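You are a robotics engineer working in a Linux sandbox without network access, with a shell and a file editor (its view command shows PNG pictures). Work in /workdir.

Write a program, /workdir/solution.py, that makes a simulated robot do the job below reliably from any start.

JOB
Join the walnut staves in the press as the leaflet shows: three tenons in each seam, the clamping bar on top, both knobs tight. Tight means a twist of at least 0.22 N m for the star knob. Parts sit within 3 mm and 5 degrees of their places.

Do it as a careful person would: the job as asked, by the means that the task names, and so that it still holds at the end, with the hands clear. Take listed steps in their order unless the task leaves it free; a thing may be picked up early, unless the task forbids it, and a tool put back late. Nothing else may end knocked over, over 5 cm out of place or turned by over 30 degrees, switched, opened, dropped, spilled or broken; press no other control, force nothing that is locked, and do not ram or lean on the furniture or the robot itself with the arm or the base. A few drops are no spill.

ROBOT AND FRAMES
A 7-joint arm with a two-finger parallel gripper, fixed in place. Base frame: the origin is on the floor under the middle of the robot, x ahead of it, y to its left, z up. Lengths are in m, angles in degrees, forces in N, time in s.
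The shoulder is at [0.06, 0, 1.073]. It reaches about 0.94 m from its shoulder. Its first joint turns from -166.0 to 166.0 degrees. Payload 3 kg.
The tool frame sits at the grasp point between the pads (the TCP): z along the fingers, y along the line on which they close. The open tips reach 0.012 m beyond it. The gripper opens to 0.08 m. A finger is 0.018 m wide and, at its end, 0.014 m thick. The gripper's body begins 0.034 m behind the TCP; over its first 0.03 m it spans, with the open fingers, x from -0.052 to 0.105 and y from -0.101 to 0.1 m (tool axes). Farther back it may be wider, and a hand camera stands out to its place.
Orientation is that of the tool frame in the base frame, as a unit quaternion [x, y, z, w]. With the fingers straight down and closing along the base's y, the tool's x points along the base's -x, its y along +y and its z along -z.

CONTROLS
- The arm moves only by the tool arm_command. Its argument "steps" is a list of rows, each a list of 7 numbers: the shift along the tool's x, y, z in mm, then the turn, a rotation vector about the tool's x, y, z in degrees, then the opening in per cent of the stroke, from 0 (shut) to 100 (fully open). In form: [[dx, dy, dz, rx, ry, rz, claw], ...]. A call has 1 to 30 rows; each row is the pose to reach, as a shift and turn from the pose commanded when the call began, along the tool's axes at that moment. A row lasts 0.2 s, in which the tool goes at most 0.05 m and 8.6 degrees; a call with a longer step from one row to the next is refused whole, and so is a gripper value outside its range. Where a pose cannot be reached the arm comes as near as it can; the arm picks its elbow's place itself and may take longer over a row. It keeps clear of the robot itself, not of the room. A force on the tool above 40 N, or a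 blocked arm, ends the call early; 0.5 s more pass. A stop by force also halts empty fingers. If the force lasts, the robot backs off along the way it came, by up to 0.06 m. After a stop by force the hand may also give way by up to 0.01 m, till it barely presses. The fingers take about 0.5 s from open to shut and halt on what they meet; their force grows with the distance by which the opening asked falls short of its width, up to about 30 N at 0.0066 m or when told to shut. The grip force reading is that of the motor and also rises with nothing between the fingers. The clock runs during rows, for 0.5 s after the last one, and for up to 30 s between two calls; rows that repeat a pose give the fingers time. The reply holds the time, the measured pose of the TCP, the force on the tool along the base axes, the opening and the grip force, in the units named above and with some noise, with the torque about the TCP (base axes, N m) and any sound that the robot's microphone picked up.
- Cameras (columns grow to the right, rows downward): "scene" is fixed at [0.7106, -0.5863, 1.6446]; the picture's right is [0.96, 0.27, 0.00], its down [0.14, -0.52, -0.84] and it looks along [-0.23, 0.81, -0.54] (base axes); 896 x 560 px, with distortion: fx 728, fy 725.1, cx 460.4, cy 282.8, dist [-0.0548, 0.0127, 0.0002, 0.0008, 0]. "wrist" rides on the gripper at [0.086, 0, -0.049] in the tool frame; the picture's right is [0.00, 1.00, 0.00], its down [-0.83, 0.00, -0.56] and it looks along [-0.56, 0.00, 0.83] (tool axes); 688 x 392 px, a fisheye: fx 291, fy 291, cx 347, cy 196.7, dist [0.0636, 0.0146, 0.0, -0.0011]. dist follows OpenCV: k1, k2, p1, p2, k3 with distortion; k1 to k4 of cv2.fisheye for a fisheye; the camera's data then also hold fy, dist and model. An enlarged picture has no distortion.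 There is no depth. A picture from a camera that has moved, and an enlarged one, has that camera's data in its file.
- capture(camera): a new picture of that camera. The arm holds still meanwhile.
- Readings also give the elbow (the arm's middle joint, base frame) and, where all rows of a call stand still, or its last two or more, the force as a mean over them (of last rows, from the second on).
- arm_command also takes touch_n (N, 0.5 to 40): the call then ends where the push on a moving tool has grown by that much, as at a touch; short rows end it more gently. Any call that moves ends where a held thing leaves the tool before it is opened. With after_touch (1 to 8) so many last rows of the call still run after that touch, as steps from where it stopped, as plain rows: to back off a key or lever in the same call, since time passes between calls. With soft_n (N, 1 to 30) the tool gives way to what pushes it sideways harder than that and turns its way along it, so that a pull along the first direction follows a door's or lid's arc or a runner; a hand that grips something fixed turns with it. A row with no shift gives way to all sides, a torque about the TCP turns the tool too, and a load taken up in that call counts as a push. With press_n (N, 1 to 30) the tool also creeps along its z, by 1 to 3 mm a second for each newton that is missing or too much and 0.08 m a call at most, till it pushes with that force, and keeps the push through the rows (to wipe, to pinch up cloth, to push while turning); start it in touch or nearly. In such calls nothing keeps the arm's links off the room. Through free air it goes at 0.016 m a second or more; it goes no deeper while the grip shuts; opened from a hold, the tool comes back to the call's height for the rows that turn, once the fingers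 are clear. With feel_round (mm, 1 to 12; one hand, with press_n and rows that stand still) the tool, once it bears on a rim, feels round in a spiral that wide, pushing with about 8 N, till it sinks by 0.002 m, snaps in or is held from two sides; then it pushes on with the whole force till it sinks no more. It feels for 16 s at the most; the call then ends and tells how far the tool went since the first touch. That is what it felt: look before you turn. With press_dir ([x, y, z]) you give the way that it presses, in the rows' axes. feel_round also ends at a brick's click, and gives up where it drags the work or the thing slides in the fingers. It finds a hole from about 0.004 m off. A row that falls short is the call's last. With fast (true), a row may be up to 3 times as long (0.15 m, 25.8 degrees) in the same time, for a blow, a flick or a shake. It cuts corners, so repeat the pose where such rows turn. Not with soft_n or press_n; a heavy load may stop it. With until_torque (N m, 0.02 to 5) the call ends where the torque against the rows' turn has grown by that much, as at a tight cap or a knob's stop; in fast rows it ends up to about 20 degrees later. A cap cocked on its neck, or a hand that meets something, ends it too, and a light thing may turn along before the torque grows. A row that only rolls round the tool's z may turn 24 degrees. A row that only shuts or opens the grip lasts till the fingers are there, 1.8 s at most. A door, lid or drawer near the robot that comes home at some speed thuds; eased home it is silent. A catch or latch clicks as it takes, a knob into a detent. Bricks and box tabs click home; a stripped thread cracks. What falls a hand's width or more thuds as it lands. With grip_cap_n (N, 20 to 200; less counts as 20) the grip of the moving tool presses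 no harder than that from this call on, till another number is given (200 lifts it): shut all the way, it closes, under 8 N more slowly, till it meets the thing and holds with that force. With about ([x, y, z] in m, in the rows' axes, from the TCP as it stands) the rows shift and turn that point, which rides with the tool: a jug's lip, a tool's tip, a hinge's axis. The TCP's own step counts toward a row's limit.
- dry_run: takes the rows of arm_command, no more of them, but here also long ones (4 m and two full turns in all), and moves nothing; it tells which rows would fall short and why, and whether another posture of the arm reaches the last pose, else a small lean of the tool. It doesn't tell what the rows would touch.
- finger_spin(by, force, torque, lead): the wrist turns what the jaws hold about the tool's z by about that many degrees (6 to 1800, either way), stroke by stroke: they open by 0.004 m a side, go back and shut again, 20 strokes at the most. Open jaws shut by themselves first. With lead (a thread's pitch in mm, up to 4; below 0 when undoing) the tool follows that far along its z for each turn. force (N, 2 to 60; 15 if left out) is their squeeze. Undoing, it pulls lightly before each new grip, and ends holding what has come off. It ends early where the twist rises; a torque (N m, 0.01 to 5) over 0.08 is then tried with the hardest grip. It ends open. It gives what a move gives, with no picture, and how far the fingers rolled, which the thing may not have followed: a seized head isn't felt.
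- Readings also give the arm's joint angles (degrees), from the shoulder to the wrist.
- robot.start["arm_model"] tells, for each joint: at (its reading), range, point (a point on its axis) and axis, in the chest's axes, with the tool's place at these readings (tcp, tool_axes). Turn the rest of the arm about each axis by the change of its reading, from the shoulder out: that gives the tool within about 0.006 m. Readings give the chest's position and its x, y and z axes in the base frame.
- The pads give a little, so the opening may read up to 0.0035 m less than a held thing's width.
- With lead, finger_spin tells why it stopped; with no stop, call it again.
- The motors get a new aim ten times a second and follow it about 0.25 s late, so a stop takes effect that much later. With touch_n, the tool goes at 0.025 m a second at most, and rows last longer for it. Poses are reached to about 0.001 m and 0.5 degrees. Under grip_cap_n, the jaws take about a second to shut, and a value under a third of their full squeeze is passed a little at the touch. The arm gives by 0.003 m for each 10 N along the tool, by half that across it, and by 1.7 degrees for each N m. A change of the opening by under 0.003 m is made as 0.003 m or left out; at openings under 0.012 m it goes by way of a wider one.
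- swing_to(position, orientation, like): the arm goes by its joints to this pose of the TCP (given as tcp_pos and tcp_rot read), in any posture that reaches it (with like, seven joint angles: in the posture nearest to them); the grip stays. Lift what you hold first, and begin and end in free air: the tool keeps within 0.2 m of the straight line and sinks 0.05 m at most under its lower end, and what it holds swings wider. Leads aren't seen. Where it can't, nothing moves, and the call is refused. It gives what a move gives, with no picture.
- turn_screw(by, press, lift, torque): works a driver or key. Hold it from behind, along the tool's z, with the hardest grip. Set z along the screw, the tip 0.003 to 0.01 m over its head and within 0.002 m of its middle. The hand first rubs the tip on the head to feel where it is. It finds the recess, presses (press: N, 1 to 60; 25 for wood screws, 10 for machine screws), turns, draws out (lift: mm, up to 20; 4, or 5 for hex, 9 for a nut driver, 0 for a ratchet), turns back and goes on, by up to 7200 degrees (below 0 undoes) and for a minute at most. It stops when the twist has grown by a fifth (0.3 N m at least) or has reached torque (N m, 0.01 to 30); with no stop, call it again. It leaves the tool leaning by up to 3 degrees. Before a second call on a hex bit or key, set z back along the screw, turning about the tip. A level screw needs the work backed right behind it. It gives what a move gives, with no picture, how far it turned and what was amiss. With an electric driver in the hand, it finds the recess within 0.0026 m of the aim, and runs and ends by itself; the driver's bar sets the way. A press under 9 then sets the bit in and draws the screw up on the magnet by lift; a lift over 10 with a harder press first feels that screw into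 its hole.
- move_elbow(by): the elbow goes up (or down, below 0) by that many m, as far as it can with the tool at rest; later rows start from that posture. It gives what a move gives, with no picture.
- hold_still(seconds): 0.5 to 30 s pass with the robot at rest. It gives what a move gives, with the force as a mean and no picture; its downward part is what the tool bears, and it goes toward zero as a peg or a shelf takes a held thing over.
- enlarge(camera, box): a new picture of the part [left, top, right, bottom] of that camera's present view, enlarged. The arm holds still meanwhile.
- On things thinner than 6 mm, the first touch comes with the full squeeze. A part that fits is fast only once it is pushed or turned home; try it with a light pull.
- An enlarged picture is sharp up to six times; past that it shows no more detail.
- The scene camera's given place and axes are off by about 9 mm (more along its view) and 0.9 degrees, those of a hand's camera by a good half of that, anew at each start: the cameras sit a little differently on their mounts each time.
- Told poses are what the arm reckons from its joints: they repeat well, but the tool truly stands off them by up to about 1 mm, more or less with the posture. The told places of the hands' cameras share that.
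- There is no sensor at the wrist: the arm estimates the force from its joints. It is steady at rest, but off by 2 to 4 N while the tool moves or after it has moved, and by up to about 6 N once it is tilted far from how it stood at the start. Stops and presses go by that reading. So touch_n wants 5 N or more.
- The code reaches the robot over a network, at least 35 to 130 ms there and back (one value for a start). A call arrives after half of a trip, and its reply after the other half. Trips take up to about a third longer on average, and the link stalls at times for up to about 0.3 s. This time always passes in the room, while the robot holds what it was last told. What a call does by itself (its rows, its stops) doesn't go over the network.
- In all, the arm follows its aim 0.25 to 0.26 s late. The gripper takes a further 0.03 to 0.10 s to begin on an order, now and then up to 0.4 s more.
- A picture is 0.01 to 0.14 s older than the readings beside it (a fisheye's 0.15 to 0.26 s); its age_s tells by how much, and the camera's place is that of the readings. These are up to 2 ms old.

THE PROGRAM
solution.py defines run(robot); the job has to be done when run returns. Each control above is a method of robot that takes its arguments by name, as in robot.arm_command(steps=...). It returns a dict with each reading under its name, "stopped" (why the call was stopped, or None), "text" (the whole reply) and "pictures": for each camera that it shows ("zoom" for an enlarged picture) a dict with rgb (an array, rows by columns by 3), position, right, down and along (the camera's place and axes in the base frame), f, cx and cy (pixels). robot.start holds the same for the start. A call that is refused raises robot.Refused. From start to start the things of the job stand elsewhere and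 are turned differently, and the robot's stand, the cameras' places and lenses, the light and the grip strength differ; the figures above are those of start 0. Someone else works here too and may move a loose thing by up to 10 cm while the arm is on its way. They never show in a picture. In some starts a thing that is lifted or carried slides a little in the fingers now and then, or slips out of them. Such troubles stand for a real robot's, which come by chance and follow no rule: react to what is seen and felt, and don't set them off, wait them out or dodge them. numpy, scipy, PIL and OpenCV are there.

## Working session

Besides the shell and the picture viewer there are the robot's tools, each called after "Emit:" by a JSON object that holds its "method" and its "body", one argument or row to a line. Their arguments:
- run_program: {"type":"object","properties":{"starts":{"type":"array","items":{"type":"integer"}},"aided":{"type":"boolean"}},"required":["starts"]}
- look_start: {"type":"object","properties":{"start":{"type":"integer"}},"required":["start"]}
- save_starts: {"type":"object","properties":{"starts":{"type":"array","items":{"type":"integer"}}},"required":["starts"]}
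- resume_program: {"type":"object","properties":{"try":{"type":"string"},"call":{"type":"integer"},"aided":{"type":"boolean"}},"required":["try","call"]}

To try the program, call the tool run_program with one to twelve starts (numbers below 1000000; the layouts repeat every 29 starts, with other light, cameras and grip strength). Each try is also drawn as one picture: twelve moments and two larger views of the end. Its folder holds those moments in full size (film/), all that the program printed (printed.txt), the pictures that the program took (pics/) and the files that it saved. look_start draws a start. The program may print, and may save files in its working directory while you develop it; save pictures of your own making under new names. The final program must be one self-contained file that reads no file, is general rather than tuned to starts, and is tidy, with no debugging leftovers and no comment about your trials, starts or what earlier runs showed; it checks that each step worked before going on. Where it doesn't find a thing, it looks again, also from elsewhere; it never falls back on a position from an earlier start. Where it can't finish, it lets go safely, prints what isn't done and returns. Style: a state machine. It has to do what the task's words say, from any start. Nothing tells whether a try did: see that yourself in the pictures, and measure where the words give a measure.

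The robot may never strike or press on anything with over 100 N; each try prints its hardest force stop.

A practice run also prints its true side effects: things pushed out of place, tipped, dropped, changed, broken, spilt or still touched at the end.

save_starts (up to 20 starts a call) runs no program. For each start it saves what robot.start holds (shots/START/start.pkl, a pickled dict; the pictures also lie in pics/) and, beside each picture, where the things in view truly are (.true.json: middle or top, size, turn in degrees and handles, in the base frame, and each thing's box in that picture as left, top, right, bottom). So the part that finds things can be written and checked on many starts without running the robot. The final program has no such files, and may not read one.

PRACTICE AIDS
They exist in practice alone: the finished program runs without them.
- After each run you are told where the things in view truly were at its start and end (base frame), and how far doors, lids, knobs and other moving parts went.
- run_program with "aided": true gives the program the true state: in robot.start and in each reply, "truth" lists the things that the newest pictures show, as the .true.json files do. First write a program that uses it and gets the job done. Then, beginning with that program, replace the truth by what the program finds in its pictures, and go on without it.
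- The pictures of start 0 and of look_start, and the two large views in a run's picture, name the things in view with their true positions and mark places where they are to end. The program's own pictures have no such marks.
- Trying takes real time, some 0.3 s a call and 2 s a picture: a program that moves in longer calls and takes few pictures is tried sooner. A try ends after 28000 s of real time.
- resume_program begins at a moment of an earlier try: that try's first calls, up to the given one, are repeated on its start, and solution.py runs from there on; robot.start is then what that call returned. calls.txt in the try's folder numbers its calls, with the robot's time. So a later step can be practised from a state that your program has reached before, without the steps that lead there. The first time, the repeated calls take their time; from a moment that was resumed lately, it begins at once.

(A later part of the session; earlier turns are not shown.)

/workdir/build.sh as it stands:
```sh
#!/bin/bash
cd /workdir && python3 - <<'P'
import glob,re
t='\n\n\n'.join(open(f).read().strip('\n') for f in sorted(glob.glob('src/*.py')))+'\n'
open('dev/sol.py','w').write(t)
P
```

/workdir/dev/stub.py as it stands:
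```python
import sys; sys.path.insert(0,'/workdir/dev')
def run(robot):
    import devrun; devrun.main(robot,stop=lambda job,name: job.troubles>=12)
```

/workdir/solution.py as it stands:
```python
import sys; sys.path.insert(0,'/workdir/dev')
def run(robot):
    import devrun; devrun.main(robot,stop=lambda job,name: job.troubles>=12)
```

```bash
cd /workdir && cat dev/devmore.py && cat dev/lg && ls runs/028_start119/snap | tr '\n' ' ' | head -c 3000
```

```text
"""deliberate drops for testing the recovery: dev/drops.json = {start: {step: [share, roll, pitch]}}"""
import os,json,re
from sol import *
def install(dr):
    G=dr.G; m=re.search(r'start(\d+)',os.getcwd()); plan=json.load(open('/workdir/dev/drops.json')).get(m.group(1),{}) if m else {}
    travel=Arm.travel
    def w(arm,route):
        job=G.job; b=job.bench; done=job.__dict__.setdefault('dropped',set())
        step=b and str(len(b.built))
        if route and b and b.held and job.errand.way==SEAT and step in plan and step not in done and route.poses:
            done.add(step); share,roll,pitch=plan[step]; k=max(1,int(share*len(route.poses)))
            travel(arm,Route(route.hub,route.poses[:k],[],route.poses[k-1],0.0))
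            here=arm.pose; room=Room(arm.chain,b.obstacles())
            for f in (1,-1,0.6,-0.6,0):
                t=here@turn(x=roll*f,y=pitch*f)
                if room.admits(straight(here,t) if f else [t],0.08,b.held,gap=0.003): break
            f and arm.move(t,rest=2)
            dr.log('DROP',b.held.kind.name,dr.loc(arm.pose@b.held.pose),f)
            arm.set_opening(min(0.08,arm.width+0.03),rows=4); arm.set_opening(0.0,rows=3); f and arm.move(here)
            return travel(arm,Route(here,route.poses[k-1:],[],route.goal,route.swivel))
        return travel(arm,route)
    Arm.travel=w
#!/bin/bash
# lg run [from-call] [to-call] [grep]: compact log
f=$(ls -d /workdir/runs/$1 /workdir/runs/$1* 2>/dev/null | sort | head -1)/log.txt
awk -v a=${2:-0} -v b=${3:-99999} '{n=substr($1,2)+0; if ($0 !~ /^\[[0-9]/ || (n>=a && n<=b)) print}' $f | sed 's/np.float64//g; s/  */ /g; s/\[ /[/g; s/ \]/]/g; s/-0\.\([] ]\)/0\1/g; s/\.\([] ]\)/\1/g' | grep -E "${4:-.}" | cut -c1-${W:-190}
0_calibrate.pkl 103_approach.pkl 103_choose.pkl 109_grasp.pkl 111_lift.pkl 112_check_load.pkl 113_carry.pkl 116_aim.pkl 117_seat.pkl 121_check_seat.pkl 122_approach.pkl 122_choose.pkl 128_grasp.pkl 130_lift.pkl 131_check_load.pkl 132_carry.pkl 137_aim.pkl 138_seat.pkl 142_check_seat.pkl 143_approach.pkl 143_choose.pkl 149_grasp.pkl 151_lift.pkl 152_check_load.pkl 153_carry.pkl 156_aim.pkl 157_seat.pkl 161_check_seat.pkl 162_approach.pkl 162_choose.pkl 166_grasp.pkl 168_lift.pkl 169_check_load.pkl 170_carry.pkl 172_aim.pkl 173_seat.pkl 178_check_seat.pkl 179_survey.pkl 19_survey.pkl 201_approach.pkl 201_choose.pkl 204_grasp.pkl 206_lift.pkl 207_check_load.pkl 208_carry.pkl 213_aim.pkl 214_seat.pkl 218_check_seat.pkl 219_approach.pkl 219_choose.pkl 224_grasp.pkl 226_lift.pkl 227_check_load.pkl 228_carry.pkl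 233_aim.pkl 234_seat.pkl 238_check_seat.pkl 239_approach.pkl 239_choose.pkl 245_grasp.pkl 247_lift.pkl 248_check_load.pkl 249_carry.pkl 252_aim.pkl 253_seat.pkl 257_check_seat.pkl 258_approach.pkl 258_choose.pkl 262_grasp.pkl 264_lift.pkl 265_check_load.pkl 266_carry.pkl 267_recover.pkl 269_survey.pkl 295_approach.pkl 295_choose.pkl 299_grasp.pkl 301_drag.pkl 304_survey.pkl 332_approach.pkl 332_choose.pkl 335_grasp.pkl 337_lift.pkl 338_check_load.pkl 339_upend.pkl 344_check_load.pkl 345_upend.pkl 349_check_load.pkl 350_upend.pkl 354_check_load.pkl 354_recover.pkl 356_survey.pkl 425_approach.pkl 425_choose.pkl 430_grasp.pkl 432_lift.pkl 433_check_load.pkl 434_carry.pkl 436_aim.pkl 437_seat.pkl 441_check_seat.pkl 442_survey.pkl 511_approach.pkl 511_choose.pkl 517_grasp.pkl 519_lift.pkl 520_check_load.pkl 521_carry.pkl 526_aim.pkl 527_seat.pkl 531_recover.pkl 532_check_load.pkl 533_carry.pkl 535_aim.pkl 536_seat.pkl 540_recover.pkl 541_check_load.pkl 542_carry.pkl 544_aim.pkl 545_seat.pkl 551_check_seat.pkl 552_approach.pkl 552_choose.pkl 557_grasp.pkl 559_lift.pkl 560_check_load.pkl 561_carry.pkl 566_aim.pkl 567_seat.pkl 571_check_seat.pkl 572_approach.pkl 572_choose.pkl 577_grasp.pkl 579_lift.pkl 57_approach.pkl 57_choose.pkl 580_check_load.pkl 581_carry.pkl 584_aim.pkl 585_seat.pkl 589_check_seat.pkl 590_choose.pkl 590_recover.pkl 592_survey.pkl 653_choose.pkl 653_recover.pkl 655_survey.pkl 67_grasp.pkl 69_lift.pkl 70_check_load.pkl 715_choose.pkl 715_give_up.pkl 715_retire.pkl 71_carry.pkl 84_set_down.pkl 88_approach.pkl 88_choose.pkl 93_grasp.pkl 95_lift.pkl 96_check_load.pkl 97_carry.pkl 99_set_down.pkl 
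```

```bash
cd /workdir && cat src/75_look.py
```

```text
# ---------------------------------------------------------------- looking about

VIEW_SLACK = (0.3 * MM,) * 3 + (0.03,) * 3


def find_press(arm, eyes):
    """Swings the hand round at a safe height till the wrist camera shows the press; gives it and that view."""
    chain, shape = arm.chain, press_shape()
    first = chain.polar(arm.pose[:3, 3])[0]
    for distance, offset in itertools.product((0.64, 0.52), (0, -40, 40, -80, 80, -120, 120)):
        bearing = first + offset
        spot = upright(*chain.from_polar(bearing, distance, TABLE), bearing)
        station = eyes.facing(spot[:3, 3], 0.55, bearing + 180, 28 if distance > 0.6 else 16)
        if abs(bearing) > 150 or chain.solve(station) is None:
            continue
        arm.run_freely(chain.sweep(arm.pose, station, round_shoulder=True), rest=3)
        arm.set_elbow(0.0)
        view = eyes.shoot(box_points(spot, (0.35, 0.3, 0)))
        eyes.mount.grey = prevailing_grey([view])
        plan = Plan([view], maple, spot, (0.45, 0.6), [TABLE + PRESS_HEIGHT], 3 * MM)
        for pose in plan.rectangles(PRESS_LENGTH, PRESS_WIDTH, 3):
            press = Body(shape, pose)
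            search(press, [view], (6 * MM, 6 * MM, 3 * MM, 0.2, 0.2, 1.5))
            refine({press: (press.pose.copy(), (20 * MM, 20 * MM, 5 * MM, 0.08, 0.08, 10.0))}, [view])
            share, count = agreement(press, [view], tolerance=1.5 * MM)
            if share > 0.7 and count > 0.3 * len(shape.point):
                press.pose = upright(*press.pose[:2, 3], TABLE + PRESS_HEIGHT, yaw_of(press.pose))
                if apply(inverse(press.pose), chain.shoulder)[1] > 0:
                    press.pose = press.pose @ turn(z=180)
                return press, view
    raise Trouble("the press was not found")


class Lookout:
    """Takes the wrist camera to where it sees well, and keeps what is known of the bench up to date."""

    def __init__(self, arm, eyes, planner):
        self.arm, self.eyes, self.planner, self.bench = arm, eyes, planner, planner.bench

    def view_from(self, station, points):
        self.arm.travel(self.planner.route(self.arm, station))
        return self.eyes.shoot(points)

    def stations(self, target, distances, yaws, slants):
        """The tool poses with room about them, from which the wrist camera faces a target."""
        room = Room(self.arm.chain, self.bench.obstacles())
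        for distance, yaw, slant in itertools.product(distances, yaws, slants):
            tool = self.eyes.facing(target, distance, yaw, slant)
            if room.admits([tool], Arm.FULL_OPENING, self.bench.held, gap=0.015):
                yield tool

    def outward(self, target, *offsets):
        """The hand's yaws at which the wrist camera looks away from the robot at a target, or aslant of that."""
        return self.arm.chain.polar(target)[0] + 180 + np.array(offsets)

    def calibrate(self, far_view):
        """Finds the camera's true mount, and the press's pose, from pictures of the press."""
        press, eyes, chain, views = self.bench.press, self.eyes, self.arm.chain, [far_view]
        stations = [press.pose @ upright(0, 0, 0.35, yaw) @ FINGERS_DOWN for yaw in (0, 90, 180, 270)]
        for station in sorted((tool for tool in stations if chain.solve(tool) is not None), key=chain.roll):
            self.arm.travel(self.planner.route(self.arm, station))
            views += [eyes.shoot(box_points(press.pose @ shift(end * 0.11), (0.1, 0.055, 0.01))) for end in (1, -1)]
        views = [view for view in views if lock_on(view, press)]
        refine({press: (press.pose.copy(), (15 * MM, 15 * MM, 0.5 * MM, 0.05, 0.05, 2.0))}, views,
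               reaches=(3 * MM, 1.5 * MM, 1 * MM, 0.6 * MM), mount=eyes.mount, slack=VIEW_SLACK)
        if sum(agreement(press, [view])[0] > 0.7 for view in views) < max(5, len(views) - 1):
            eyes.mount.error = np.eye(4)
            raise Trouble("the pictures of the press do not agree")

    def survey(self):
        """Checks all loose things against new pictures and finds those that are missing, from other sides if need be."""
        bench, views = self.bench, []
        for back, aslant, slants in ((0.0, 0, (28, 20, 12, 36, 44)), (0.08, 45, (14, 22, 30, 40)), (-0.08, -45, (22, 14, 30, 40))):
            spots = [bench.press.pose @ shift(along, back, -PRESS_HEIGHT) for along in np.linspace(-0.42, 0.42, 5)]
            for spot in spots[::1 if bench.local(self.arm.pose)[0, 3] < 0 else -1]:
                yaws = self.outward(spot[:3, 3], aslant, aslant / 2, 0)
                for station in itertools.islice(self.stations(spot[:3, 3], (0.55, 0.65), yaws, slants), 1):
                    views.append(self.view_from(station, box_points(spot, (0.22, 0.25, 0.03))))
            self.eyes.mount.grey = prevailing_grey(views)
            self.find_leaflet(views)
            self.take_stock(views)
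            for stave in [part for part in bench.loose if part.kind is MORTISED_STAVE]:
                self.identify(stave)
            bench.sort_outer_staves(views)
            if bench.rack:
                self.inspect_rack()
            for kind in bench.missing():
                if sum(count for other, count in bench.missing().items() if other.material is kind.material) < 3:
                    self.look_for_fallen(kind, views)
            if not bench.missing():
                return

    def find_leaflet(self, views):
        """The leaflet leans at the back of the bench, where the hand has to keep clear of it."""
        bench, trials = self.bench, []
        if bench.leaflet and agreement(bench.leaflet, views, bench.in_view(bench.leaflet), tolerance=2 * MM)[0] > 0.5:
            return
        shape = leaflet_shape()
        for along in np.arange(-0.42, 0.43, 0.035):
            leaflet = Body(shape, bench.press.pose @ shift(along) @ LEAFLET_LINE)
            near = sorted(views, key=lambda view: -view.sees(apply(leaflet.pose, shape.point)).sum())[:2]
            search(leaflet, near, (12 * MM, 4 * MM, 7 * MM, 0.2, 1.5, 0.9))
            refine({leaflet: (leaflet.pose.copy(), (20 * MM,) * 3 + (1.0, 3.0, 3.0))}, near, reaches=(5 * MM, 3 * MM))
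            trials.append((agreement(leaflet, near, tolerance=2 * MM)[0], leaflet))
        share, leaflet = max(trials, key=lambda trial: trial[0])
        bench.leaflet = leaflet if share > 0.5 else None

    def take_stock(self, views):
        bench = self.bench
        for part in [part for part in (*bench.loose, bench.rack) if part and part.kind is not TENON and not part.sightings]:
            others = bench.in_view(part)
            in_sight = agreement(part, views, others)[1] > 0.2 * len(part.shape.point)
            if in_sight and fit_standing(part, views, others, doubt=2 * MM, tolerance=1 * MM) < GOOD_FIT:
                bench.forget(part)
        missing, area = bench.missing(), (bench.press.pose @ shift(0, 0.06), (0.62, 0.33))
        staves = sum(missing[kind] for kind in STAVES) - sum(part.kind is MORTISED_STAVE for part in bench.loose)
        found = find_parts(LAST_STAVE, staves, views, *area, bench.in_view())
        bench.loose += found
        for stave in found:
            if mortise_darkness(stave, views, bench.in_view(stave)) > 0.25:
                stave.become(MORTISED_STAVE)
                fit_standing(stave, views, bench.in_view(stave), doubt=2 * MM)
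        if not bench.rack:
            bench.rack = next(iter(find_parts(RACK, 1, views, *area, bench.in_view())), None)
        for kind in (BAR, KNOB):
            bench.loose += find_parts(kind, missing[kind], views, *area, bench.in_view())

    def identify(self, stave):
        """Chalk ticks mark the edges that have mortises: an inner stave has them along its lower edge too."""
        middle, ratios = stave.middle()[:3, 3], []
        blocks = [(thing.pose, thing.shape.solids) for thing in self.bench.things()]
        ticks = tick_points(stave, True)[:, 0, 20]
        yaws = [yaw_of(stave.pose) + side + aslant for aslant in (0, 30, -30, 55, -55) for side in (90, -90)]
        stations = list(self.stations(middle, (0.3, 0.4), yaws, (36, 24, 48)))
        stations.sort(key=lambda tool: behind_blocks((tool @ self.eyes.mount.pose)[:3, 3], ticks, blocks).sum())
        for _ in range(4):
            if not stations:
                break
            view = self.view_from(stations[0], stave.outline(0.005))
            stations = [tool for tool in stations if np.linalg.norm(tool[:3, 3] - stations[0][:3, 3]) > 0.1]
            if fit_standing(stave, [view], self.bench.in_view(stave), doubt=3 * MM) < GOOD_FIT:
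                break
            ratios += tick_ratios(stave, view, self.bench.in_view(stave))
            if len(ratios) >= 2 and not 0.25 < np.median(ratios) < 0.55:
                stave.become(INNER_STAVE if np.median(ratios) > 0.4 else FIRST_STAVE)
                return
        self.bench.forget(stave)

    def inspect_rack(self):
        """Finds which way round the rack stands and which of its slots hold a tenon."""
        bench, trials = self.bench, []
        middle = bench.rack.pose[:3, 3]
        stations = self.stations(middle, (0.26, 0.36, 0.46), self.outward(middle, 0, 40, -40), (18, 28, 8, 40))
        views = [self.view_from(station, bench.rack.outline(0.02)) for station in itertools.islice(stations, 1)]
        pose = bench.rack.pose
        bench.forget(bench.rack)
        for yaw in (0, 90):
            rack = Part(RACK, pose @ turn(z=yaw))
            tenons = [Part(TENON, rack.pose @ slot) for slot in RACK_SLOTS]
            trials.append((fit_standing(rack, views, bench.in_view() + tenons), rack))
        quality, rack = max(trials, key=lambda trial: trial[0])
        if quality > GOOD_FIT:
            tenons = [Part(TENON, rack.pose @ slot) for slot in RACK_SLOTS]
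            bench.rack = rack
            bench.loose += tenons
            for tenon in tenons:
                others = bench.in_view(tenon)
                if (colour_share(tenon, views, others) < 0.6
                        or fit_standing(tenon, views, others, doubt=0.7 * MM, tolerance=0.4 * MM) < GOOD_FIT):
                    bench.forget(tenon)

    def look_for_fallen(self, kind, views):
        """Takes a close look at the largest patches of a part's colour that nothing known explains."""
        bench, spots = self.bench, []
        for view in views:
            for outline in patches(view, kind.material, bench.lookalikes(kind))[:4]:
                spot = view.surface_at(outline.mean(axis=0), bench.things()) + SPOT_HEIGHT * UP
                area = cv2.contourArea(outline) / view.scale(spot) ** 2
                if bench.on_top(spot) and area > 0.4 * kind.length * kind.width:
                    spots.append((area, spot))
        spots = [spot for _, spot in sorted(spots, key=lambda pair: -pair[0])]
        for _ in range(3):
            if not spots or self.look_at(kind, spots[0]):
                return
            spots = [spot for spot in spots if np.linalg.norm(spot - spots[0]) > kind.shape.radius + 0.015]

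    def look_at(self, kind, spot):
        """Looks for a part that lies in any way near a spot; tells whether it has been found."""
        bench, views = self.bench, self.close_views(kind, spot)
        part = len(views) == 2 and find_fallen(kind, spot, views, bench.lookalikes(kind), bench.in_view())
        if not part or bench.is_inside_press(part.middle()[:3, 3]):
            return False
        (bench.built if bench.has_dropped_home(part) else bench.loose).append(part)
        return True

    def close_views(self, kind, spot):
        """Two views of all within a part's reach of a spot, as unhidden as may be and from well apart."""
        reach = kind.shape.radius + 0.015
        blocks = [(thing.pose, thing.shape.solids) for thing in self.bench.things()]
        about = box_points(shift(*spot), (reach / 3, reach / 3, 0.004))
        yaws = self.outward(spot, 0, 40, -40, 80, -80, 120, -120, 180)
        stations = list(self.stations(spot, reach + np.array([0.16, 0.28]), yaws, (30, 15)))
        eyes = [(tool @ self.eyes.mount.pose)[:3, 3] for tool in stations]
        cost = [behind_blocks(eye, about, blocks).mean() + np.linalg.norm(eye - spot) for eye in eyes]

        def pair_cost(pair):
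            apart = np.linalg.norm(unit(eyes[pair[0]] - spot) - unit(eyes[pair[1]] - spot))
            return cost[pair[0]] + cost[pair[1]] - min(apart, 0.65)

        pair = min(itertools.combinations(range(len(stations)), 2), key=pair_cost, default=())
        height = min(spot[2] - TABLE, kind.length / 2)
        half = np.array([math.sqrt(reach ** 2 - height ** 2)] * 2 + [height + 0.035])
        return [self.view_from(stations[k], box_points(shift(*spot), half)) for k in pair]

    def end_views(self, part, yaw):
        """Close views of both ends of a long part, if possible with the hand at the given yaw."""
        ends = [part.pose @ shift(side * (part.kind.length / 2 - 0.012)) for side in (1, -1)]
        views = []
        for end in sorted(ends, key=lambda end: np.linalg.norm((end - self.arm.pose)[:3, 3])):
            stations = self.stations(end[:3, 3], (0.22, 0.3, 0.4), yaw + np.array([0, 90, -90, 180]), (22, 34, 10))
            views += [self.view_from(station, box_points(end, (0.04, 0.035, 0.02))) for station in itertools.islice(stations, 1)]
        return views

    def measure_ends(self, part):
        """Finds where a built part that has no marks on its top lies along its length."""
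        trial, views = Part(part.kind, part.pose), self.end_views(part, heading_of(self.arm.pose))
        if views and fit_standing(trial, views, self.bench.in_view(part), doubt=1.5 * MM) > SURE_FIT:
            part.pose = part.pose @ shift((inverse(part.pose) @ trial.pose)[0, 3])

    def confirm(self, part, views):
        """Measures a loose part from close above it, with any other views. Tells whether it is still about where it was."""
        bench, before = self.bench, part.pose.copy()
        views, others = [*views, self.eyes.shoot(part.outline(0.012))], bench.in_view(part)
        if part.sightings:
            fit_freely(part, [*part.sightings, *views], others)
            confirmed = agreement(part, views, others, tolerance=1.2 * MM)[0] > GOOD_FIT
        else:
            confirmed = fit_standing(part, views, others, doubt=3 * MM) > SURE_FIT
        if not confirmed:
            part.pose = before
            return False
        if bench.in_rack(part):
            for other in [bench.rack, *(other for other in bench.loose if other is not part and bench.in_rack(other))]:
                other.pose = shift(*(part.pose[:2, 3] - before[:2, 3])) @ other.pose
        return True

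    def measure_load(self, *more_points):
        """Measures how the held part lies between the fingers; gives the view, which also holds the other points."""
        part = self.bench.held
        outline = part.outline(0.004)
        outline[:, 0] = np.clip(outline[:, 0], -0.04, 0.075)
        view = self.eyes.shoot(np.vstack([apply(self.arm.pose, outline), *more_points]))
        fit_in_hand(part, view)
        return view

    def measure_built(self, part, seat):
        """Measures a part that has been set in the press, from another side if need be; tells whether it is seated.

        One that is seen to stand higher keeps that pose, with the view as its sighting.
        """
        others, prior = self.bench.in_view(part), (3 * MM, 3 * MM, 1.5 * MM, 0.5, 0.5, 1.0)
        stations = self.stations(seat[:3, 3], (0.25, 0.35), self.outward(seat[:3, 3], 0, 45, -45), (22, 34, 44))
        points = Part(part.kind, raised(seat, 0.005)).outline(0.008)
        for station in itertools.chain([None], itertools.islice(stations, 2)):
            view = self.eyes.shoot(points) if station is None else self.view_from(station, points)
            trials = []
            for height in np.linspace(0, SEAT_DEPTH[part.kind], 1 if station is None else 5):
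                part.pose = raised(seat, height)
                search(part, [view], (1 * MM,) * 3 + (0.3,) * 3, others)
                refine({part: (part.pose.copy(), prior)}, [view], others)
                trials.append((quality_of(part, [view], others), part.pose))
            quality, part.pose = max(trials, key=lambda trial: trial[0])
            if quality > GOOD_FIT and colour_share(part, [view], others) > 0.2:
                if np.all(np.abs(twist_of(inverse(seat) @ part.pose)) < (6 * MM, 3 * MM, 4.5 * MM, 4, 4, 4)):
                    part.sightings = ()
                    return True
                part.sightings, seen = [view], part.pose
            part.pose = seat
        if part.sightings:
            part.pose = seen
        return not part.sightings and colour_share(part, [view], others) > 0.7

    def measure_knob(self, knob, place):
        """Measures the height and the turn of a knob on its rod; tells whether it is there."""
        others, trials = self.bench.in_view(knob), []
        view = self.eyes.shoot(knob.outline(0.008))
        for yaw in (0, 20, 40):
            trial = Part(KNOB, upright(*(self.bench.press.pose @ place)[:2, 3], knob.pose[2, 3], yaw_of(knob.pose) + yaw))
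            search(trial, [view], (0.7 * MM, 0.7 * MM, 1.5 * MM, 0, 0, 6.0), others)
            refine({trial: (trial.pose.copy(), (1 * MM, 1 * MM, 3 * MM, 0.1, 0.1, 20.0))}, [view], others)
            trials.append((quality_of(trial, [view], others), trial.pose))
        quality, pose = max(trials, key=lambda trial: trial[0])
        if quality > GOOD_FIT:
            knob.pose = pose
        return quality > GOOD_FIT
```

```bash
cd /workdir && ./build.sh && cat > dev/drops.json <<E
{"6":{"1":[0.2,0,25],"6":[0.4,20,0]},
 "7":{"2":[0.35,15,15],"9":[0.25,0,-25]},
 "8":{"3":[0.15,25,0],"10":[0.5,0,25]},
 "10":{"1":[0.5,0,25],"7":[0.3,20,10]},
 "11":{"5":[0.25,25,0],"11":[0.3,0,25]},
 "12":{"2":[0.6,20,0],"6":[0.15,0,25]}}
E
cp dev/stub.py solution.py
```

```text
(no output)
```

Emit:
{"method": "run_program", "body": {
  "starts": [6,7,8,10,11,12]
}}

```text
start 6: the program ran to its end; ended at 1161 s after 575 calls; force stops 1, the hardest at 40 N; side effects: pn tenon0 is still touched; picture: runs/029_start6/film.png
truly, at the start (base frame, m): outer walnut stave middle [0.062, 0.65, 0.768], turned 49.0 degrees; small loose tenon middle [0.375, 0.191, 0.772], turned -42.0 degrees; small loose tenon middle [0.407, 0.227, 0.772], turned -42.0 degrees; small loose tenon middle [0.439, 0.262, 0.772], turned -42.0 degrees; inner walnut stave middle [-0.075, 0.819, 0.768], turned -117.0 degrees; small loose tenon middle [0.406, 0.163, 0.772], turned -42.0 degrees; small loose tenon middle [0.438, 0.199, 0.772], turned -42.0 degrees; small loose tenon middle [0.47, 0.234, 0.772], turned -42.0 degrees; inner walnut stave middle [0.68, 0.19, 0.768], turned -140.0 degrees; small loose tenon middle [0.438, 0.135, 0.772], turned -42.0 degrees; small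 loose tenon middle [0.47, 0.171, 0.772], turned -42.0 degrees; small loose tenon middle [0.502, 0.206, 0.772], turned -42.0 degrees; outer walnut stave middle [0.005, 0.719, 0.768], turned 46.0 degrees; maple clamping bar middle [0.196, 0.456, 0.751], turned -45.0 degrees; star knob middle [0.22, 0.346, 0.751], turned -57.0 degrees; star knob middle [0.144, 0.396, 0.751], turned -124.0 degrees
truly, at the end (base frame, m): outer walnut stave middle [0.284, 0.51, 0.786], turned -45.0 degrees; small loose tenon middle [0.32, 0.235, 1.069], turned -136.0 degrees; inner walnut stave middle [0.284, 0.51, 0.898], turned 135.0 degrees; small loose tenon middle [0.45, 0.336, 0.744], turned -51.0 degrees; inner walnut stave middle [0.284, 0.51, 0.842], turned -45.0 degrees; small loose tenon middle [0.213, 0.581, 0.925], turned -45.0 degrees; outer walnut stave middle [0.005, 0.719, 0.768], turned 46.0 degrees; maple clamping bar middle [0.505, 0.559, 0.751], turned 135.0 degrees; star knob middle [0.22, 0.346, 0.751], turned -57.0 degrees; star knob middle [0.144, 0.396, 0.751], turned -124.0 degrees; tenon holder middle [0.438, 0.199, 0.752], turned -42.0 degrees
Trouble in state carry: the tenon has left the fingers
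Trouble in state carry: the tenon has left the fingers
Trouble in state choose: no tenon is within the hand's reach
Trouble in state choose: no tenon is within the hand's reach
Trouble in state carry: there is no place for the tenon
Trouble in state carry: there is no place for the tenon
Trouble in state carry: there is no place for the tenon
Trouble in state carry: there is no place for the tenon
Trouble in state carry: there is no place for the tenon
Trouble in state carry: there is no place for the tenon
Trouble in state carry: there is no place for the tenon
Trouble in state carry: there is no place for the tenon
stopped on purpose
real 875s, of that in calls 644s, 575 calls
sim time 1161.3

start 7: the program ran to its end; ended at 1159 s after 552 calls; force stops 0; side effects: pn tenon7 is still touched; picture: runs/029_start7/film.png
truly, at the start (base frame, m): outer walnut stave middle [0.18, 0.58, 0.768], turned 40.0 degrees; small loose tenon middle [0.587, 0.106, 0.772], turned -39.0 degrees; small loose tenon middle [0.618, 0.143, 0.772], turned -39.0 degrees; small loose tenon middle [0.648, 0.181, 0.772], turned -39.0 degrees; inner walnut stave middle [0.068, 0.751, 0.768], turned 76.0 degrees; small loose tenon middle [0.62, 0.08, 0.772], turned -39.0 degrees; small loose tenon middle [0.65, 0.117, 0.772], turned -39.0 degrees; small loose tenon middle [0.681, 0.154, 0.772], turned -39.0 degrees; inner walnut stave middle [0.554, 0.213, 0.768], turned 36.0 degrees; small loose tenon middle [0.653, 0.053, 0.772], turned -39.0 degrees; small loose tenon middle [0.683, 0.091, 0.772], turned -39.0 degrees; small loose tenon middle [0.713, 0.128, 0.772], turned -39.0 degrees; outer walnut stave middle [0.129, 0.62, 0.768], turned 47.0 degrees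; maple clamping bar middle [0.306, 0.346, 0.751], turned -48.0 degrees; star knob middle [0.389, 0.605, 0.751], turned -10.0 degrees; star knob middle [0.522, 0.501, 0.751], turned -104.0 degrees
truly, at the end (base frame, m): outer walnut stave middle [0.426, 0.439, 0.786], turned -45.0 degrees; small loose tenon middle [0.514, 0.131, 0.76], turned 13.0 degrees; inner walnut stave middle [0.425, 0.44, 0.842], turned -45.0 degrees; inner walnut stave middle [0.425, 0.44, 0.898], turned -45.0 degrees; small loose tenon middle [0.506, 0.169, 1.105], turned -126.0 degrees; small loose tenon middle [0.354, 0.51, 0.925], turned -45.0 degrees; outer walnut stave middle [0.129, 0.62, 0.768], turned 47.0 degrees; maple clamping bar middle [0.306, 0.346, 0.751], turned -48.0 degrees; star knob middle [0.122, 0.758, 0.751], turned -75.0 degrees; star knob middle [0.404, 0.305, 0.751], turned -45.0 degrees; tenon holder middle [0.65, 0.117, 0.752], turned -39.0 degrees
Trouble in state carry: the tenon has left the fingers
Trouble in state carry: the tenon has left the fingers
Trouble in state choose: no tenon is within the hand's reach
Trouble in state carry: there is no place for the tenon
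Trouble in state carry: there is no place for the tenon
Trouble in state carry: there is no place for the tenon
Trouble in state carry: there is no place for the tenon
Trouble in state carry: there is no place for the tenon
Trouble in state carry: there is no place for the tenon
Trouble in state carry: there is no place for the tenon
Trouble in state carry: there is no place for the tenon
Trouble in state carry: there is no place for the tenon
stopped on purpose
real 887s, of that in calls 670s, 552 calls
sim time 1158.5

start 8: the program ran to its end; ended at 1131 s after 550 calls; force stops 0; side effects: pn tenon1 is still touched; picture: runs/029_start8/film.png
truly, at the start (base frame, m): outer walnut stave middle [0.242, 0.626, 0.768], turned 44.0 degrees; small loose tenon middle [0.614, 0.171, 0.772], turned -49.0 degrees; small loose tenon middle [0.65, 0.203, 0.772], turned -49.0 degrees; small loose tenon middle [0.687, 0.234, 0.772], turned -49.0 degrees; inner walnut stave middle [0.051, 0.785, 0.768], turned -153.0 degrees; small loose tenon middle [0.642, 0.139, 0.772], turned -49.0 degrees; small loose tenon middle [0.678, 0.171, 0.772], turned -49.0 degrees; small loose tenon middle [0.714, 0.202, 0.772], turned -49.0 degrees; inner walnut stave middle [0.585, 0.25, 0.768], turned 39.0 degrees; small loose tenon middle [0.669, 0.108, 0.772], turned -49.0 degrees; small loose tenon middle [0.705, 0.139, 0.772], turned -49.0 degrees; small loose tenon middle [0.742, 0.171, 0.772], turned -49.0 degrees; outer walnut stave middle [0.204, 0.706, 0.768], turned 59.0 degrees; maple clamping bar middle [0.361, 0.412, 0.751], turned -44.0 degrees; star knob middle [0.344, 0.308, 0.751], turned -163.0 degrees; star knob middle [0.609, 0.601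, 0.751], turned 105.0 degrees
truly, at the end (base frame, m): outer walnut stave middle [0.462, 0.475, 0.786], turned -45.0 degrees; small loose tenon middle [0.462, 0.475, 0.925], turned -45.0 degrees; small loose tenon middle [0.538, 0.248, 1.069], turned -116.0 degrees; small loose tenon middle [0.391, 0.547, 0.925], turned 135.0 degrees; inner walnut stave middle [0.462, 0.476, 0.898], turned 135.0 degrees; inner walnut stave middle [0.462, 0.474, 0.842], turned -45.0 degrees; outer walnut stave middle [0.204, 0.706, 0.768], turned 59.0 degrees; maple clamping bar middle [0.322, 0.405, 0.751], turned -44.0 degrees; star knob middle [0.344, 0.308, 0.751], turned -163.0 degrees; star knob middle [0.556, 0.677, 0.755], turned 3.0 degrees; tenon holder middle [0.678, 0.171, 0.752], turned -49.0 degrees
Trouble in state carry: the arm was stopped: stopped in row 5: the held thing left the tool; the commanded pose is now the measured one
Trouble in state carry: the tenon has left the fingers
Trouble in state carry: the tenon has left the fingers
Trouble in state choose: no tenon is within the hand's reach
Trouble in state carry: there is no place for the tenon
Trouble in state carry: there is no place for the tenon
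Trouble in state carry: there is no place for the tenon
Trouble in state carry: there is no place for the tenon
Trouble in state carry: there is no place for the tenon
Trouble in state carry: there is no place for the tenon
Trouble in state carry: there is no place for the tenon
Trouble in state carry: there is no place for the tenon
stopped on purpose
real 814s, of that in calls 632s, 550 calls
sim time 1130.7

start 10: the program ran to its end; ended at 1114 s after 539 calls; force stops 0; side effects: pn tenon2 is still touched; picture: runs/029_start10/film.png
truly, at the start (base frame, m): outer walnut stave middle [0.643, 0.333, 0.768], turned -1.0 degrees; small loose tenon middle [0.673, -0.283, 0.772], turned -104.0 degrees; small loose tenon middle [0.72, -0.295, 0.772], turned -104.0 degrees; small loose tenon middle [0.767, -0.306, 0.772], turned -104.0 degrees; inner walnut stave middle [0.637, 0.533, 0.768], turned -160.0 degrees; small loose tenon middle [0.663, -0.324, 0.772], turned -104.0 degrees; small loose tenon middle [0.71, -0.335, 0.772], turned -104.0 degrees; small loose tenon middle [0.757, -0.347, 0.772], turned -104.0 degrees; inner walnut stave middle [0.642, -0.206, 0.768], turned -2.0 degrees; small loose tenon middle [0.653, -0.365, 0.772], turned -104.0 degrees; small loose tenon middle [0.7, -0.376, 0.772], turned -104.0 degrees; small loose tenon middle [0.747, -0.388, 0.772], turned -104.0 degrees; outer walnut stave middle [0.616, 0.422, 0.768], turned 5.0 degrees; maple clamping bar middle [0.556, 0.078, 0.751], turned -92.0 degrees; star knob middle [0.47, 0.16, 0.751], turned -40.0 degrees; star knob middle [0.544, -0.353, 0.751], turned -142.0 degrees
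truly, at the end (base frame, m): outer walnut stave middle [0.662, 0.06, 0.786], turned -90.0 degrees; small loose tenon middle [0.673, -0.283, 0.772], turned -104.0 degrees; small loose tenon middle [0.668, -0.213, 1.054], turned 88.0 degrees; inner walnut stave middle [0.663, 0.06, 0.842], turned 90.0 degrees; inner walnut stave middle [0.663, 0.06, 0.898], turned -90.0 degrees; small loose tenon middle [0.663, 0.16, 0.925], turned 90.0 degrees; outer walnut stave middle [0.616, 0.422, 0.768], turned 5.0 degrees; maple clamping bar middle [0.521, 0.097, 0.751], turned -92.0 degrees; star knob middle [0.47, 0.16, 0.751], turned -40.0 degrees; star knob middle [0.544, -0.353, 0.751], turned -142.0 degrees; tenon holder middle [0.71, -0.335, 0.752], turned -104.0 degrees
Trouble in state carry: the tenon has left the fingers
Trouble in state lift: the arm was stopped: stopped in row 5: the held thing left the tool; the commanded pose is now the measured one
Trouble in state carry: the tenon has left the fingers
Trouble in state carry: there is no place for the tenon
Trouble in state carry: there is no place for the tenon
Trouble in state carry: there is no place for the tenon
Trouble in state carry: there is no place for the tenon
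Trouble in state carry: there is no place for the tenon
Trouble in state carry: there is no place for the tenon
Trouble in state carry: there is no place for the tenon
Trouble in state carry: there is no place for the tenon
Trouble in state carry: there is no place for the tenon
stopped on purpose
real 763s, of that in calls 601s, 539 calls
sim time 1114.3

start 11: the program ran to its end; ended at 1687 s after 723 calls; force stops 0; side effects: none; picture: runs/029_start11/film.png
truly, at the start (base frame, m): outer walnut stave middle [0.199, 0.707, 0.768], turned 49.0 degrees; small loose tenon middle [0.633, 0.353, 0.772], turned -47.0 degrees; small loose tenon middle [0.668, 0.385, 0.772], turned -47.0 degrees; small loose tenon middle [0.703, 0.418, 0.772], turned -47.0 degrees; inner walnut stave middle [0.069, 0.842, 0.768], turned 24.0 degrees; small loose tenon middle [0.661, 0.322, 0.772], turned -47.0 degrees; small loose tenon middle [0.696, 0.354, 0.772], turned -47.0 degrees; small loose tenon middle [0.732, 0.387, 0.772], turned -47.0 degrees; inner walnut stave middle [0.577, 0.398, 0.768], turned 48.0 degrees; small loose tenon middle [0.689, 0.291, 0.772], turned -47.0 degrees; small loose tenon middle [0.725, 0.324, 0.772], turned -47.0 degrees; small loose tenon middle [0.76, 0.356, 0.772], turned -47.0 degrees; outer walnut stave middle [0.14, 0.756, 0.768], turned 42.0 degrees; maple clamping bar middle [0.354, 0.51, 0.751], turned -44.0 degrees; star knob middle [0.455, 0.73, 0.751], turned -178.0 degrees; star knob middle [0.36, 0.368, 0.751], turned -36.0 degrees
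truly, at the end (base frame, m): outer walnut stave middle [0.426, 0.581, 0.786], turned -45.0 degrees; inner walnut stave middle [0.427, 0.58, 0.898], turned -45.0 degrees; inner walnut stave middle [0.427, 0.58, 0.842], turned -45.0 degrees; outer walnut stave middle [0.427, 0.581, 0.954], turned -45.0 degrees; maple clamping bar middle [0.425, 0.581, 0.993], turned 135.0 degrees; star knob middle [0.549, 0.458, 1.015], turned -152.0 degrees; star knob middle [0.303, 0.704, 1.015], turned 3.0 degrees
Trouble in state carry: the tenon has left the fingers
Trouble in state carry: the tenon has left the fingers
The panel is joined and both knobs are tight.
real 1182s, of that in calls 1015s, 723 calls
sim time 1687.3

start 12: the program ran to its end; ended at 1226 s after 633 calls; force stops 1, the hardest at 40 N; side effects: pn tenon4 is still touched; picture: runs/029_start12/film.png
truly, at the start (base frame, m): outer walnut stave middle [0.543, 0.495, 0.768], turned 1.0 degrees; small loose tenon middle [0.507, -0.117, 0.772], turned -83.0 degrees; small loose tenon middle [0.554, -0.112, 0.772], turned -83.0 degrees; small loose tenon middle [0.602, -0.106, 0.772], turned -83.0 degrees; inner walnut stave middle [0.539, 0.628, 0.768], turned 1.0 degrees; small loose tenon middle [0.512, -0.159, 0.772], turned -83.0 degrees; small loose tenon middle [0.559, -0.153, 0.772], turned -83.0 degrees; small loose tenon middle [0.607, -0.148, 0.772], turned -83.0 degrees; inner walnut stave middle [0.437, 0.025, 0.768], turned -93.0 degrees; small loose tenon middle [0.516, -0.201, 0.772], turned -83.0 degrees; small loose tenon middle [0.564, -0.195, 0.772], turned -83.0 degrees; small loose tenon middle [0.612, -0.19, 0.772], turned -83.0 degrees; outer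 walnut stave middle [0.54, 0.572, 0.768], turned -5.0 degrees; maple clamping bar middle [0.51, 0.184, 0.751], turned 90.0 degrees; star knob middle [0.705, 0.375, 0.751], turned -152.0 degrees; star knob middle [0.435, 0.241, 0.751], turned -50.0 degrees
truly, at the end (base frame, m): outer walnut stave middle [0.612, 0.21, 0.786], turned -90.0 degrees; inner walnut stave middle [0.612, 0.21, 0.842], turned -90.0 degrees; small loose tenon middle [0.434, -0.166, 1.105], turned -170.0 degrees; inner walnut stave middle [0.613, 0.211, 0.898], turned 90.0 degrees; small loose tenon middle [0.613, 0.312, 0.925], turned -90.0 degrees; small loose tenon middle [0.613, 0.212, 0.925], turned -90.0 degrees; outer walnut stave middle [0.54, 0.572, 0.768], turned -5.0 degrees; maple clamping bar middle [0.713, -0.072, 0.751], turned -90.0 degrees; star knob middle [0.531, 0.45, 0.751], turned -90.0 degrees; star knob middle [0.435, 0.241, 0.751], turned -50.0 degrees; tenon holder middle [0.559, -0.153, 0.752], turned -83.0 degrees; extractor switch middle [0.613, -0.54, 0.991], turned to -25.0 degrees (shut -25.0, open 25.0)
truly, parts that move: extractor switch turns from -25 (shut) to 25 (open) degrees: -25 at the start, -25 to -25 on the way, -25 at the end
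Trouble in state carry: the tenon has left the fingers
Trouble in state carry: the tenon has left the fingers
Trouble in state choose: no tenon is within the hand's reach
Trouble in state carry: there is no place for the tenon
Trouble in state carry: there is no place for the tenon
Trouble in state carry: there is no place for the tenon
Trouble in state carry: there is no place for the tenon
Trouble in state carry: there is no place for the tenon
Trouble in state carry: there is no place for the tenon
Trouble in state carry: there is no place for the tenon
Trouble in state carry: there is no place for the tenon
Trouble in state carry: there is no place for the tenon
stopped on purpose
real 909s, of that in calls 702s, 633 calls
sim time 1225.5
```

```bash
cd /workdir && for r in 6 7; do echo == $r; W=200 dev/lg 029_start$r 0 9999 'DROP|fallen|TROUBLE|errand (turn|drag|None)|deliver turn' | head -22; done; W=200 dev/lg 029_start10 500 530 | head -50
```

```text
== 6
[93 197s] DROP tenon [245.8 -158.1 187.3 -0.2 25.5 2.6] -1
[100 210s] TROUBLE carry the tenon has left the fingers
[129 256s] fallen tenon [200.5 -167.5 -15.1] (array([181.9, -167.9, -13.7, 64.4, -72.4, -65.3]), 90, (0.97))
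[244 505s] DROP tenon [244.1 -134 238.4 -19.4 0.1 2.9] -1
[249 515s] TROUBLE carry the tenon has left the fingers
[277 558s] fallen tenon [229.9 -21.2 -15] (array([232.4, -3.1, -14.5, 12.6, 126.5, 127]), 90, (0.96))
[363 756s] errand None
[363 756s] TROUBLE choose no tenon is within the hand's reach
[392 808s] fallen tenon [200.7 -167.7 -14.2] (array([181.8, -168.5, -13.3, 75.7, -65.4, -76.3]), 90, (0.97))
[418 860s] fallen tenon [227.8 -23.3 -15.2] (array([232.7, -3.1, -13.5, -13.8, -125.8, -127.2]), 90, (0.96))
[418 860s] errand None
[418 860s] TROUBLE choose no tenon is within the hand's reach
[448 921s] fallen tenon [200.6 -167.6 -15.2] (array([221.8, -168.4, -14.2, 65.9, 71.2, 65.1]), 90, (0.97))
[474 968s] fallen tenon [227.6 -23.1 -15.4] (array([232.4, -3.2, -14.2, 9.8, 125.6, 125.5]), 90, (0.95))
[474 968s] errand drag tenon TipG at [221.8 -168.4 -14.2 65.9 71.2 65.1] lean90 o-1 slant0 l0 sw0 m0.3 cost7.0 -> [241.8 -168.4 -14.2 65.9 71.2 65.1]
[511 1035s] fallen tenon [218.2 -168 -16.4] (array([199.8, -168.4, -14 , -69.5, -68.8, 68.9]), 90, (0.96))
[511 1035s] errand drag tenon TipG at [232.4 -3.2 -14.2 9.8 125.6 125.5] lean90 o6 slant12 l0 sw25 m0.3 cost7.8 -> [242.4 14.1 -14.2 9.8 125.6 125.5]
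[550 1105s] fallen tenon [239.7 -3.4 -15.7] (array([237.7, -26.2, -13.4, 16.4, 125.3, -125.6]), 90, (1.0))
[550 1105s] errand turn tenon Edge at [199.8 -168.4 -14 -69.5 -68.8 68.9] lean90 o0 slant0 l0 sw-50 m1.0 cost0.0 -> False
[560 1124s] TROUBLE carry there is no place for the tenon
[562 1129s] TROUBLE carry there is no place for the tenon
[564 1133s] TROUBLE carry there is no place for the tenon
== 7
[146 319s] DROP tenon [300.6 -171.2 137.9 16.6 -13.5 5.3] 1
[151 329s] TROUBLE carry the tenon has left the fingers
[178 370s] fallen tenon [332.5 -206.9 -14.3] (array([349.2, -216.9, -14.7, 82.1, 44.2, 48.1]), 90, (0.93))
[178 370s] errand drag tenon TipG at [349.2 -216.9 -14.7 82.1 44.2 48.1] lean90 o1 slant0 l0 sw0 m0.3 cost7.0 -> [366.5 -206.9 -14.7 82.1 44.2 48.1]
[213 431s] fallen tenon [349.8 -196.1 -15.4] (array([366.5, -206 , -12.8, 76.8, 51.4, 38.8]), 90, (0.91))
[394 841s] DROP tenon [387.9 -134.2 145 -1.6 25 5.8] 1
[400 854s] TROUBLE carry the tenon has left the fingers
[427 898s] fallen tenon [247.8 -132.9 -15.1] (array([268.8, -131 , -14 , 70.7, 73.6, 80.7]), 91, (0.95))
[444 943s] errand None
[444 943s] TROUBLE choose no tenon is within the hand's reach
[471 992s] fallen tenon [349.9 -195.7 -14.8] (array([366.6, -206.2, -14.1, -51.5, 91.7, -91.7]), 90, (0.81))
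[495 1042s] fallen tenon [245.8 -134.3 -15.3] (array([229 , -137 , -14.4, 73.6, -62.1, -62.1]), 90, (0.94))
[495 1042s] errand turn tenon Edge at [366.6 -206.2 -14.1 -51.5 91.7 -91.7] lean90 o-0 slant23 l0 sw0 m1.0 cost1.0 -> False
[503 1062s] deliver turn [280.5 -156.2 29.1 0 0 58.6] lean 0 slant 66 sw 0.0 joints miny 0
[528 1102s] errand turn tenon Edge at [229 -137 -14.4 73.6 -62.1 -62.1] lean90 o-0 slant0 l0 sw0 m1.0 cost0.0 -> False
[535 1115s] TROUBLE carry there is no place for the tenon
[537 1120s] TROUBLE carry there is no place for the tenon
[539 1125s] TROUBLE carry there is no place for the tenon
[541 1130s] TROUBLE carry there is no place for the tenon
[543 1134s] TROUBLE carry there is no place for the tenon
[545 1140s] TROUBLE carry there is no place for the tenon
[547 1144s] TROUBLE carry there is no place for the tenon
[500 1029s] load True [0.48 -0.03 -1.57 0.31 0.25 -0.43] [0.99 72] w 0.0072
[500 1029s] seat
[502 1036s] touch [0.5 -0.3 -3.4 0.2 -0.2 -0.2] F [-1.7, -0.4, 6.2] w 0.0072
[504 1040s] check_seat
[505 1040s] built [-99.3 1.5 188.2 0.1 0.2 0.2] True 1.0
[505 1040s] choose
[505 1040s] errand drag tenon TipG at [273.6 31.3 -14 -6.7 -125.3 -126] lean90 o-4 slant12 l0 sw0 m0.3 cost7.8 -> [278.8 50.6 -14 -6.7 -125.3 -126]
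[505 1040s] approach
[509 1052s] confirm True [273.5 31.4 -13.9 2 126.4 126.4] 1.0
[509 1052s] choose
[509 1052s] errand turn tenon Edge at [273.5 31.4 -13.9 2 126.4 126.4] lean90 o-0 slant32 l0 sw-70 m1.0 cost1.0 -> False
[509 1052s] approach
[518 1066s] confirm True [273.5 31 -13.7 1.9 126.5 126.4] 0.83
[518 1066s] grasp
[519 1070s] stop: stopped in row 18: the force on the tool changed by as much as was asked; the commanded pose now lies on the row's line, as far along as the tool got heard: None F [-0.1, 0.0, 1.8] w
[519 1070s] touch [1.4 0.3 -3 -0.3 -0.2 0.3] F [-0.1, 0.0, 1.8] w 0.035
[520 1071s] lift
[521 1073s] check_load
[522 1073s] load True [0.26 3.01 -0.96 1.38 -0.09 0.06] [0.91 109] w 0.0203
[522 1073s] carry
[522 1073s] TROUBLE carry there is no place for the tenon
[522 1073s] recover
[523 1078s] touch [-0.2 0.2 -0.4 0 0 0] F [-1.2, 0.1, -0.6] w 0.0203
[523 1078s] check_load
[524 1078s] load True [0.25 2.85 -0.84 1.02 -0.15 -0.21] [0.88 109] w 0.0203
[524 1078s] carry
[524 1078s] TROUBLE carry there is no place for the tenon
[524 1078s] recover
[525 1083s] touch [-0.3 0.2 0.5 0 0 0] F [-0.7, -0.6, -0.8] w 0.0203
[525 1083s] check_load
[526 1083s] load True [0.2 2.67 -0.69 0.4 -0.27 -0.28] [0.87 109] w 0.0203
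[526 1083s] carry
[526 1083s] TROUBLE carry there is no place for the tenon
[526 1083s] recover
[527 1087s] touch [0.2 -0.1 0 0 0 0] F [-2.5, -0.1, -0.1] w 0.0203
[527 1087s] check_load
[528 1087s] load True [-0.16 2.57 -0.62 0.13 -0.24 -0.2] [0.85 108] w 0.0203
[528 1087s] carry
[528 1087s] TROUBLE carry there is no place for the tenon
[528 1087s] recover
[529 1092s] touch [0.1 0.1 0.2 0 0 0] F [-1.4, -0.3, -0.9] w 0.0203
[529 1092s] check_load
[530 1092s] load True [-0.3 2.64 -0.73 0.67 -0.44 -0.37] [0.86 109] w 0.0203
[530 1092s] carry
[530 1092s] TROUBLE carry there is no place for the tenon
[530 1092s] recover
```

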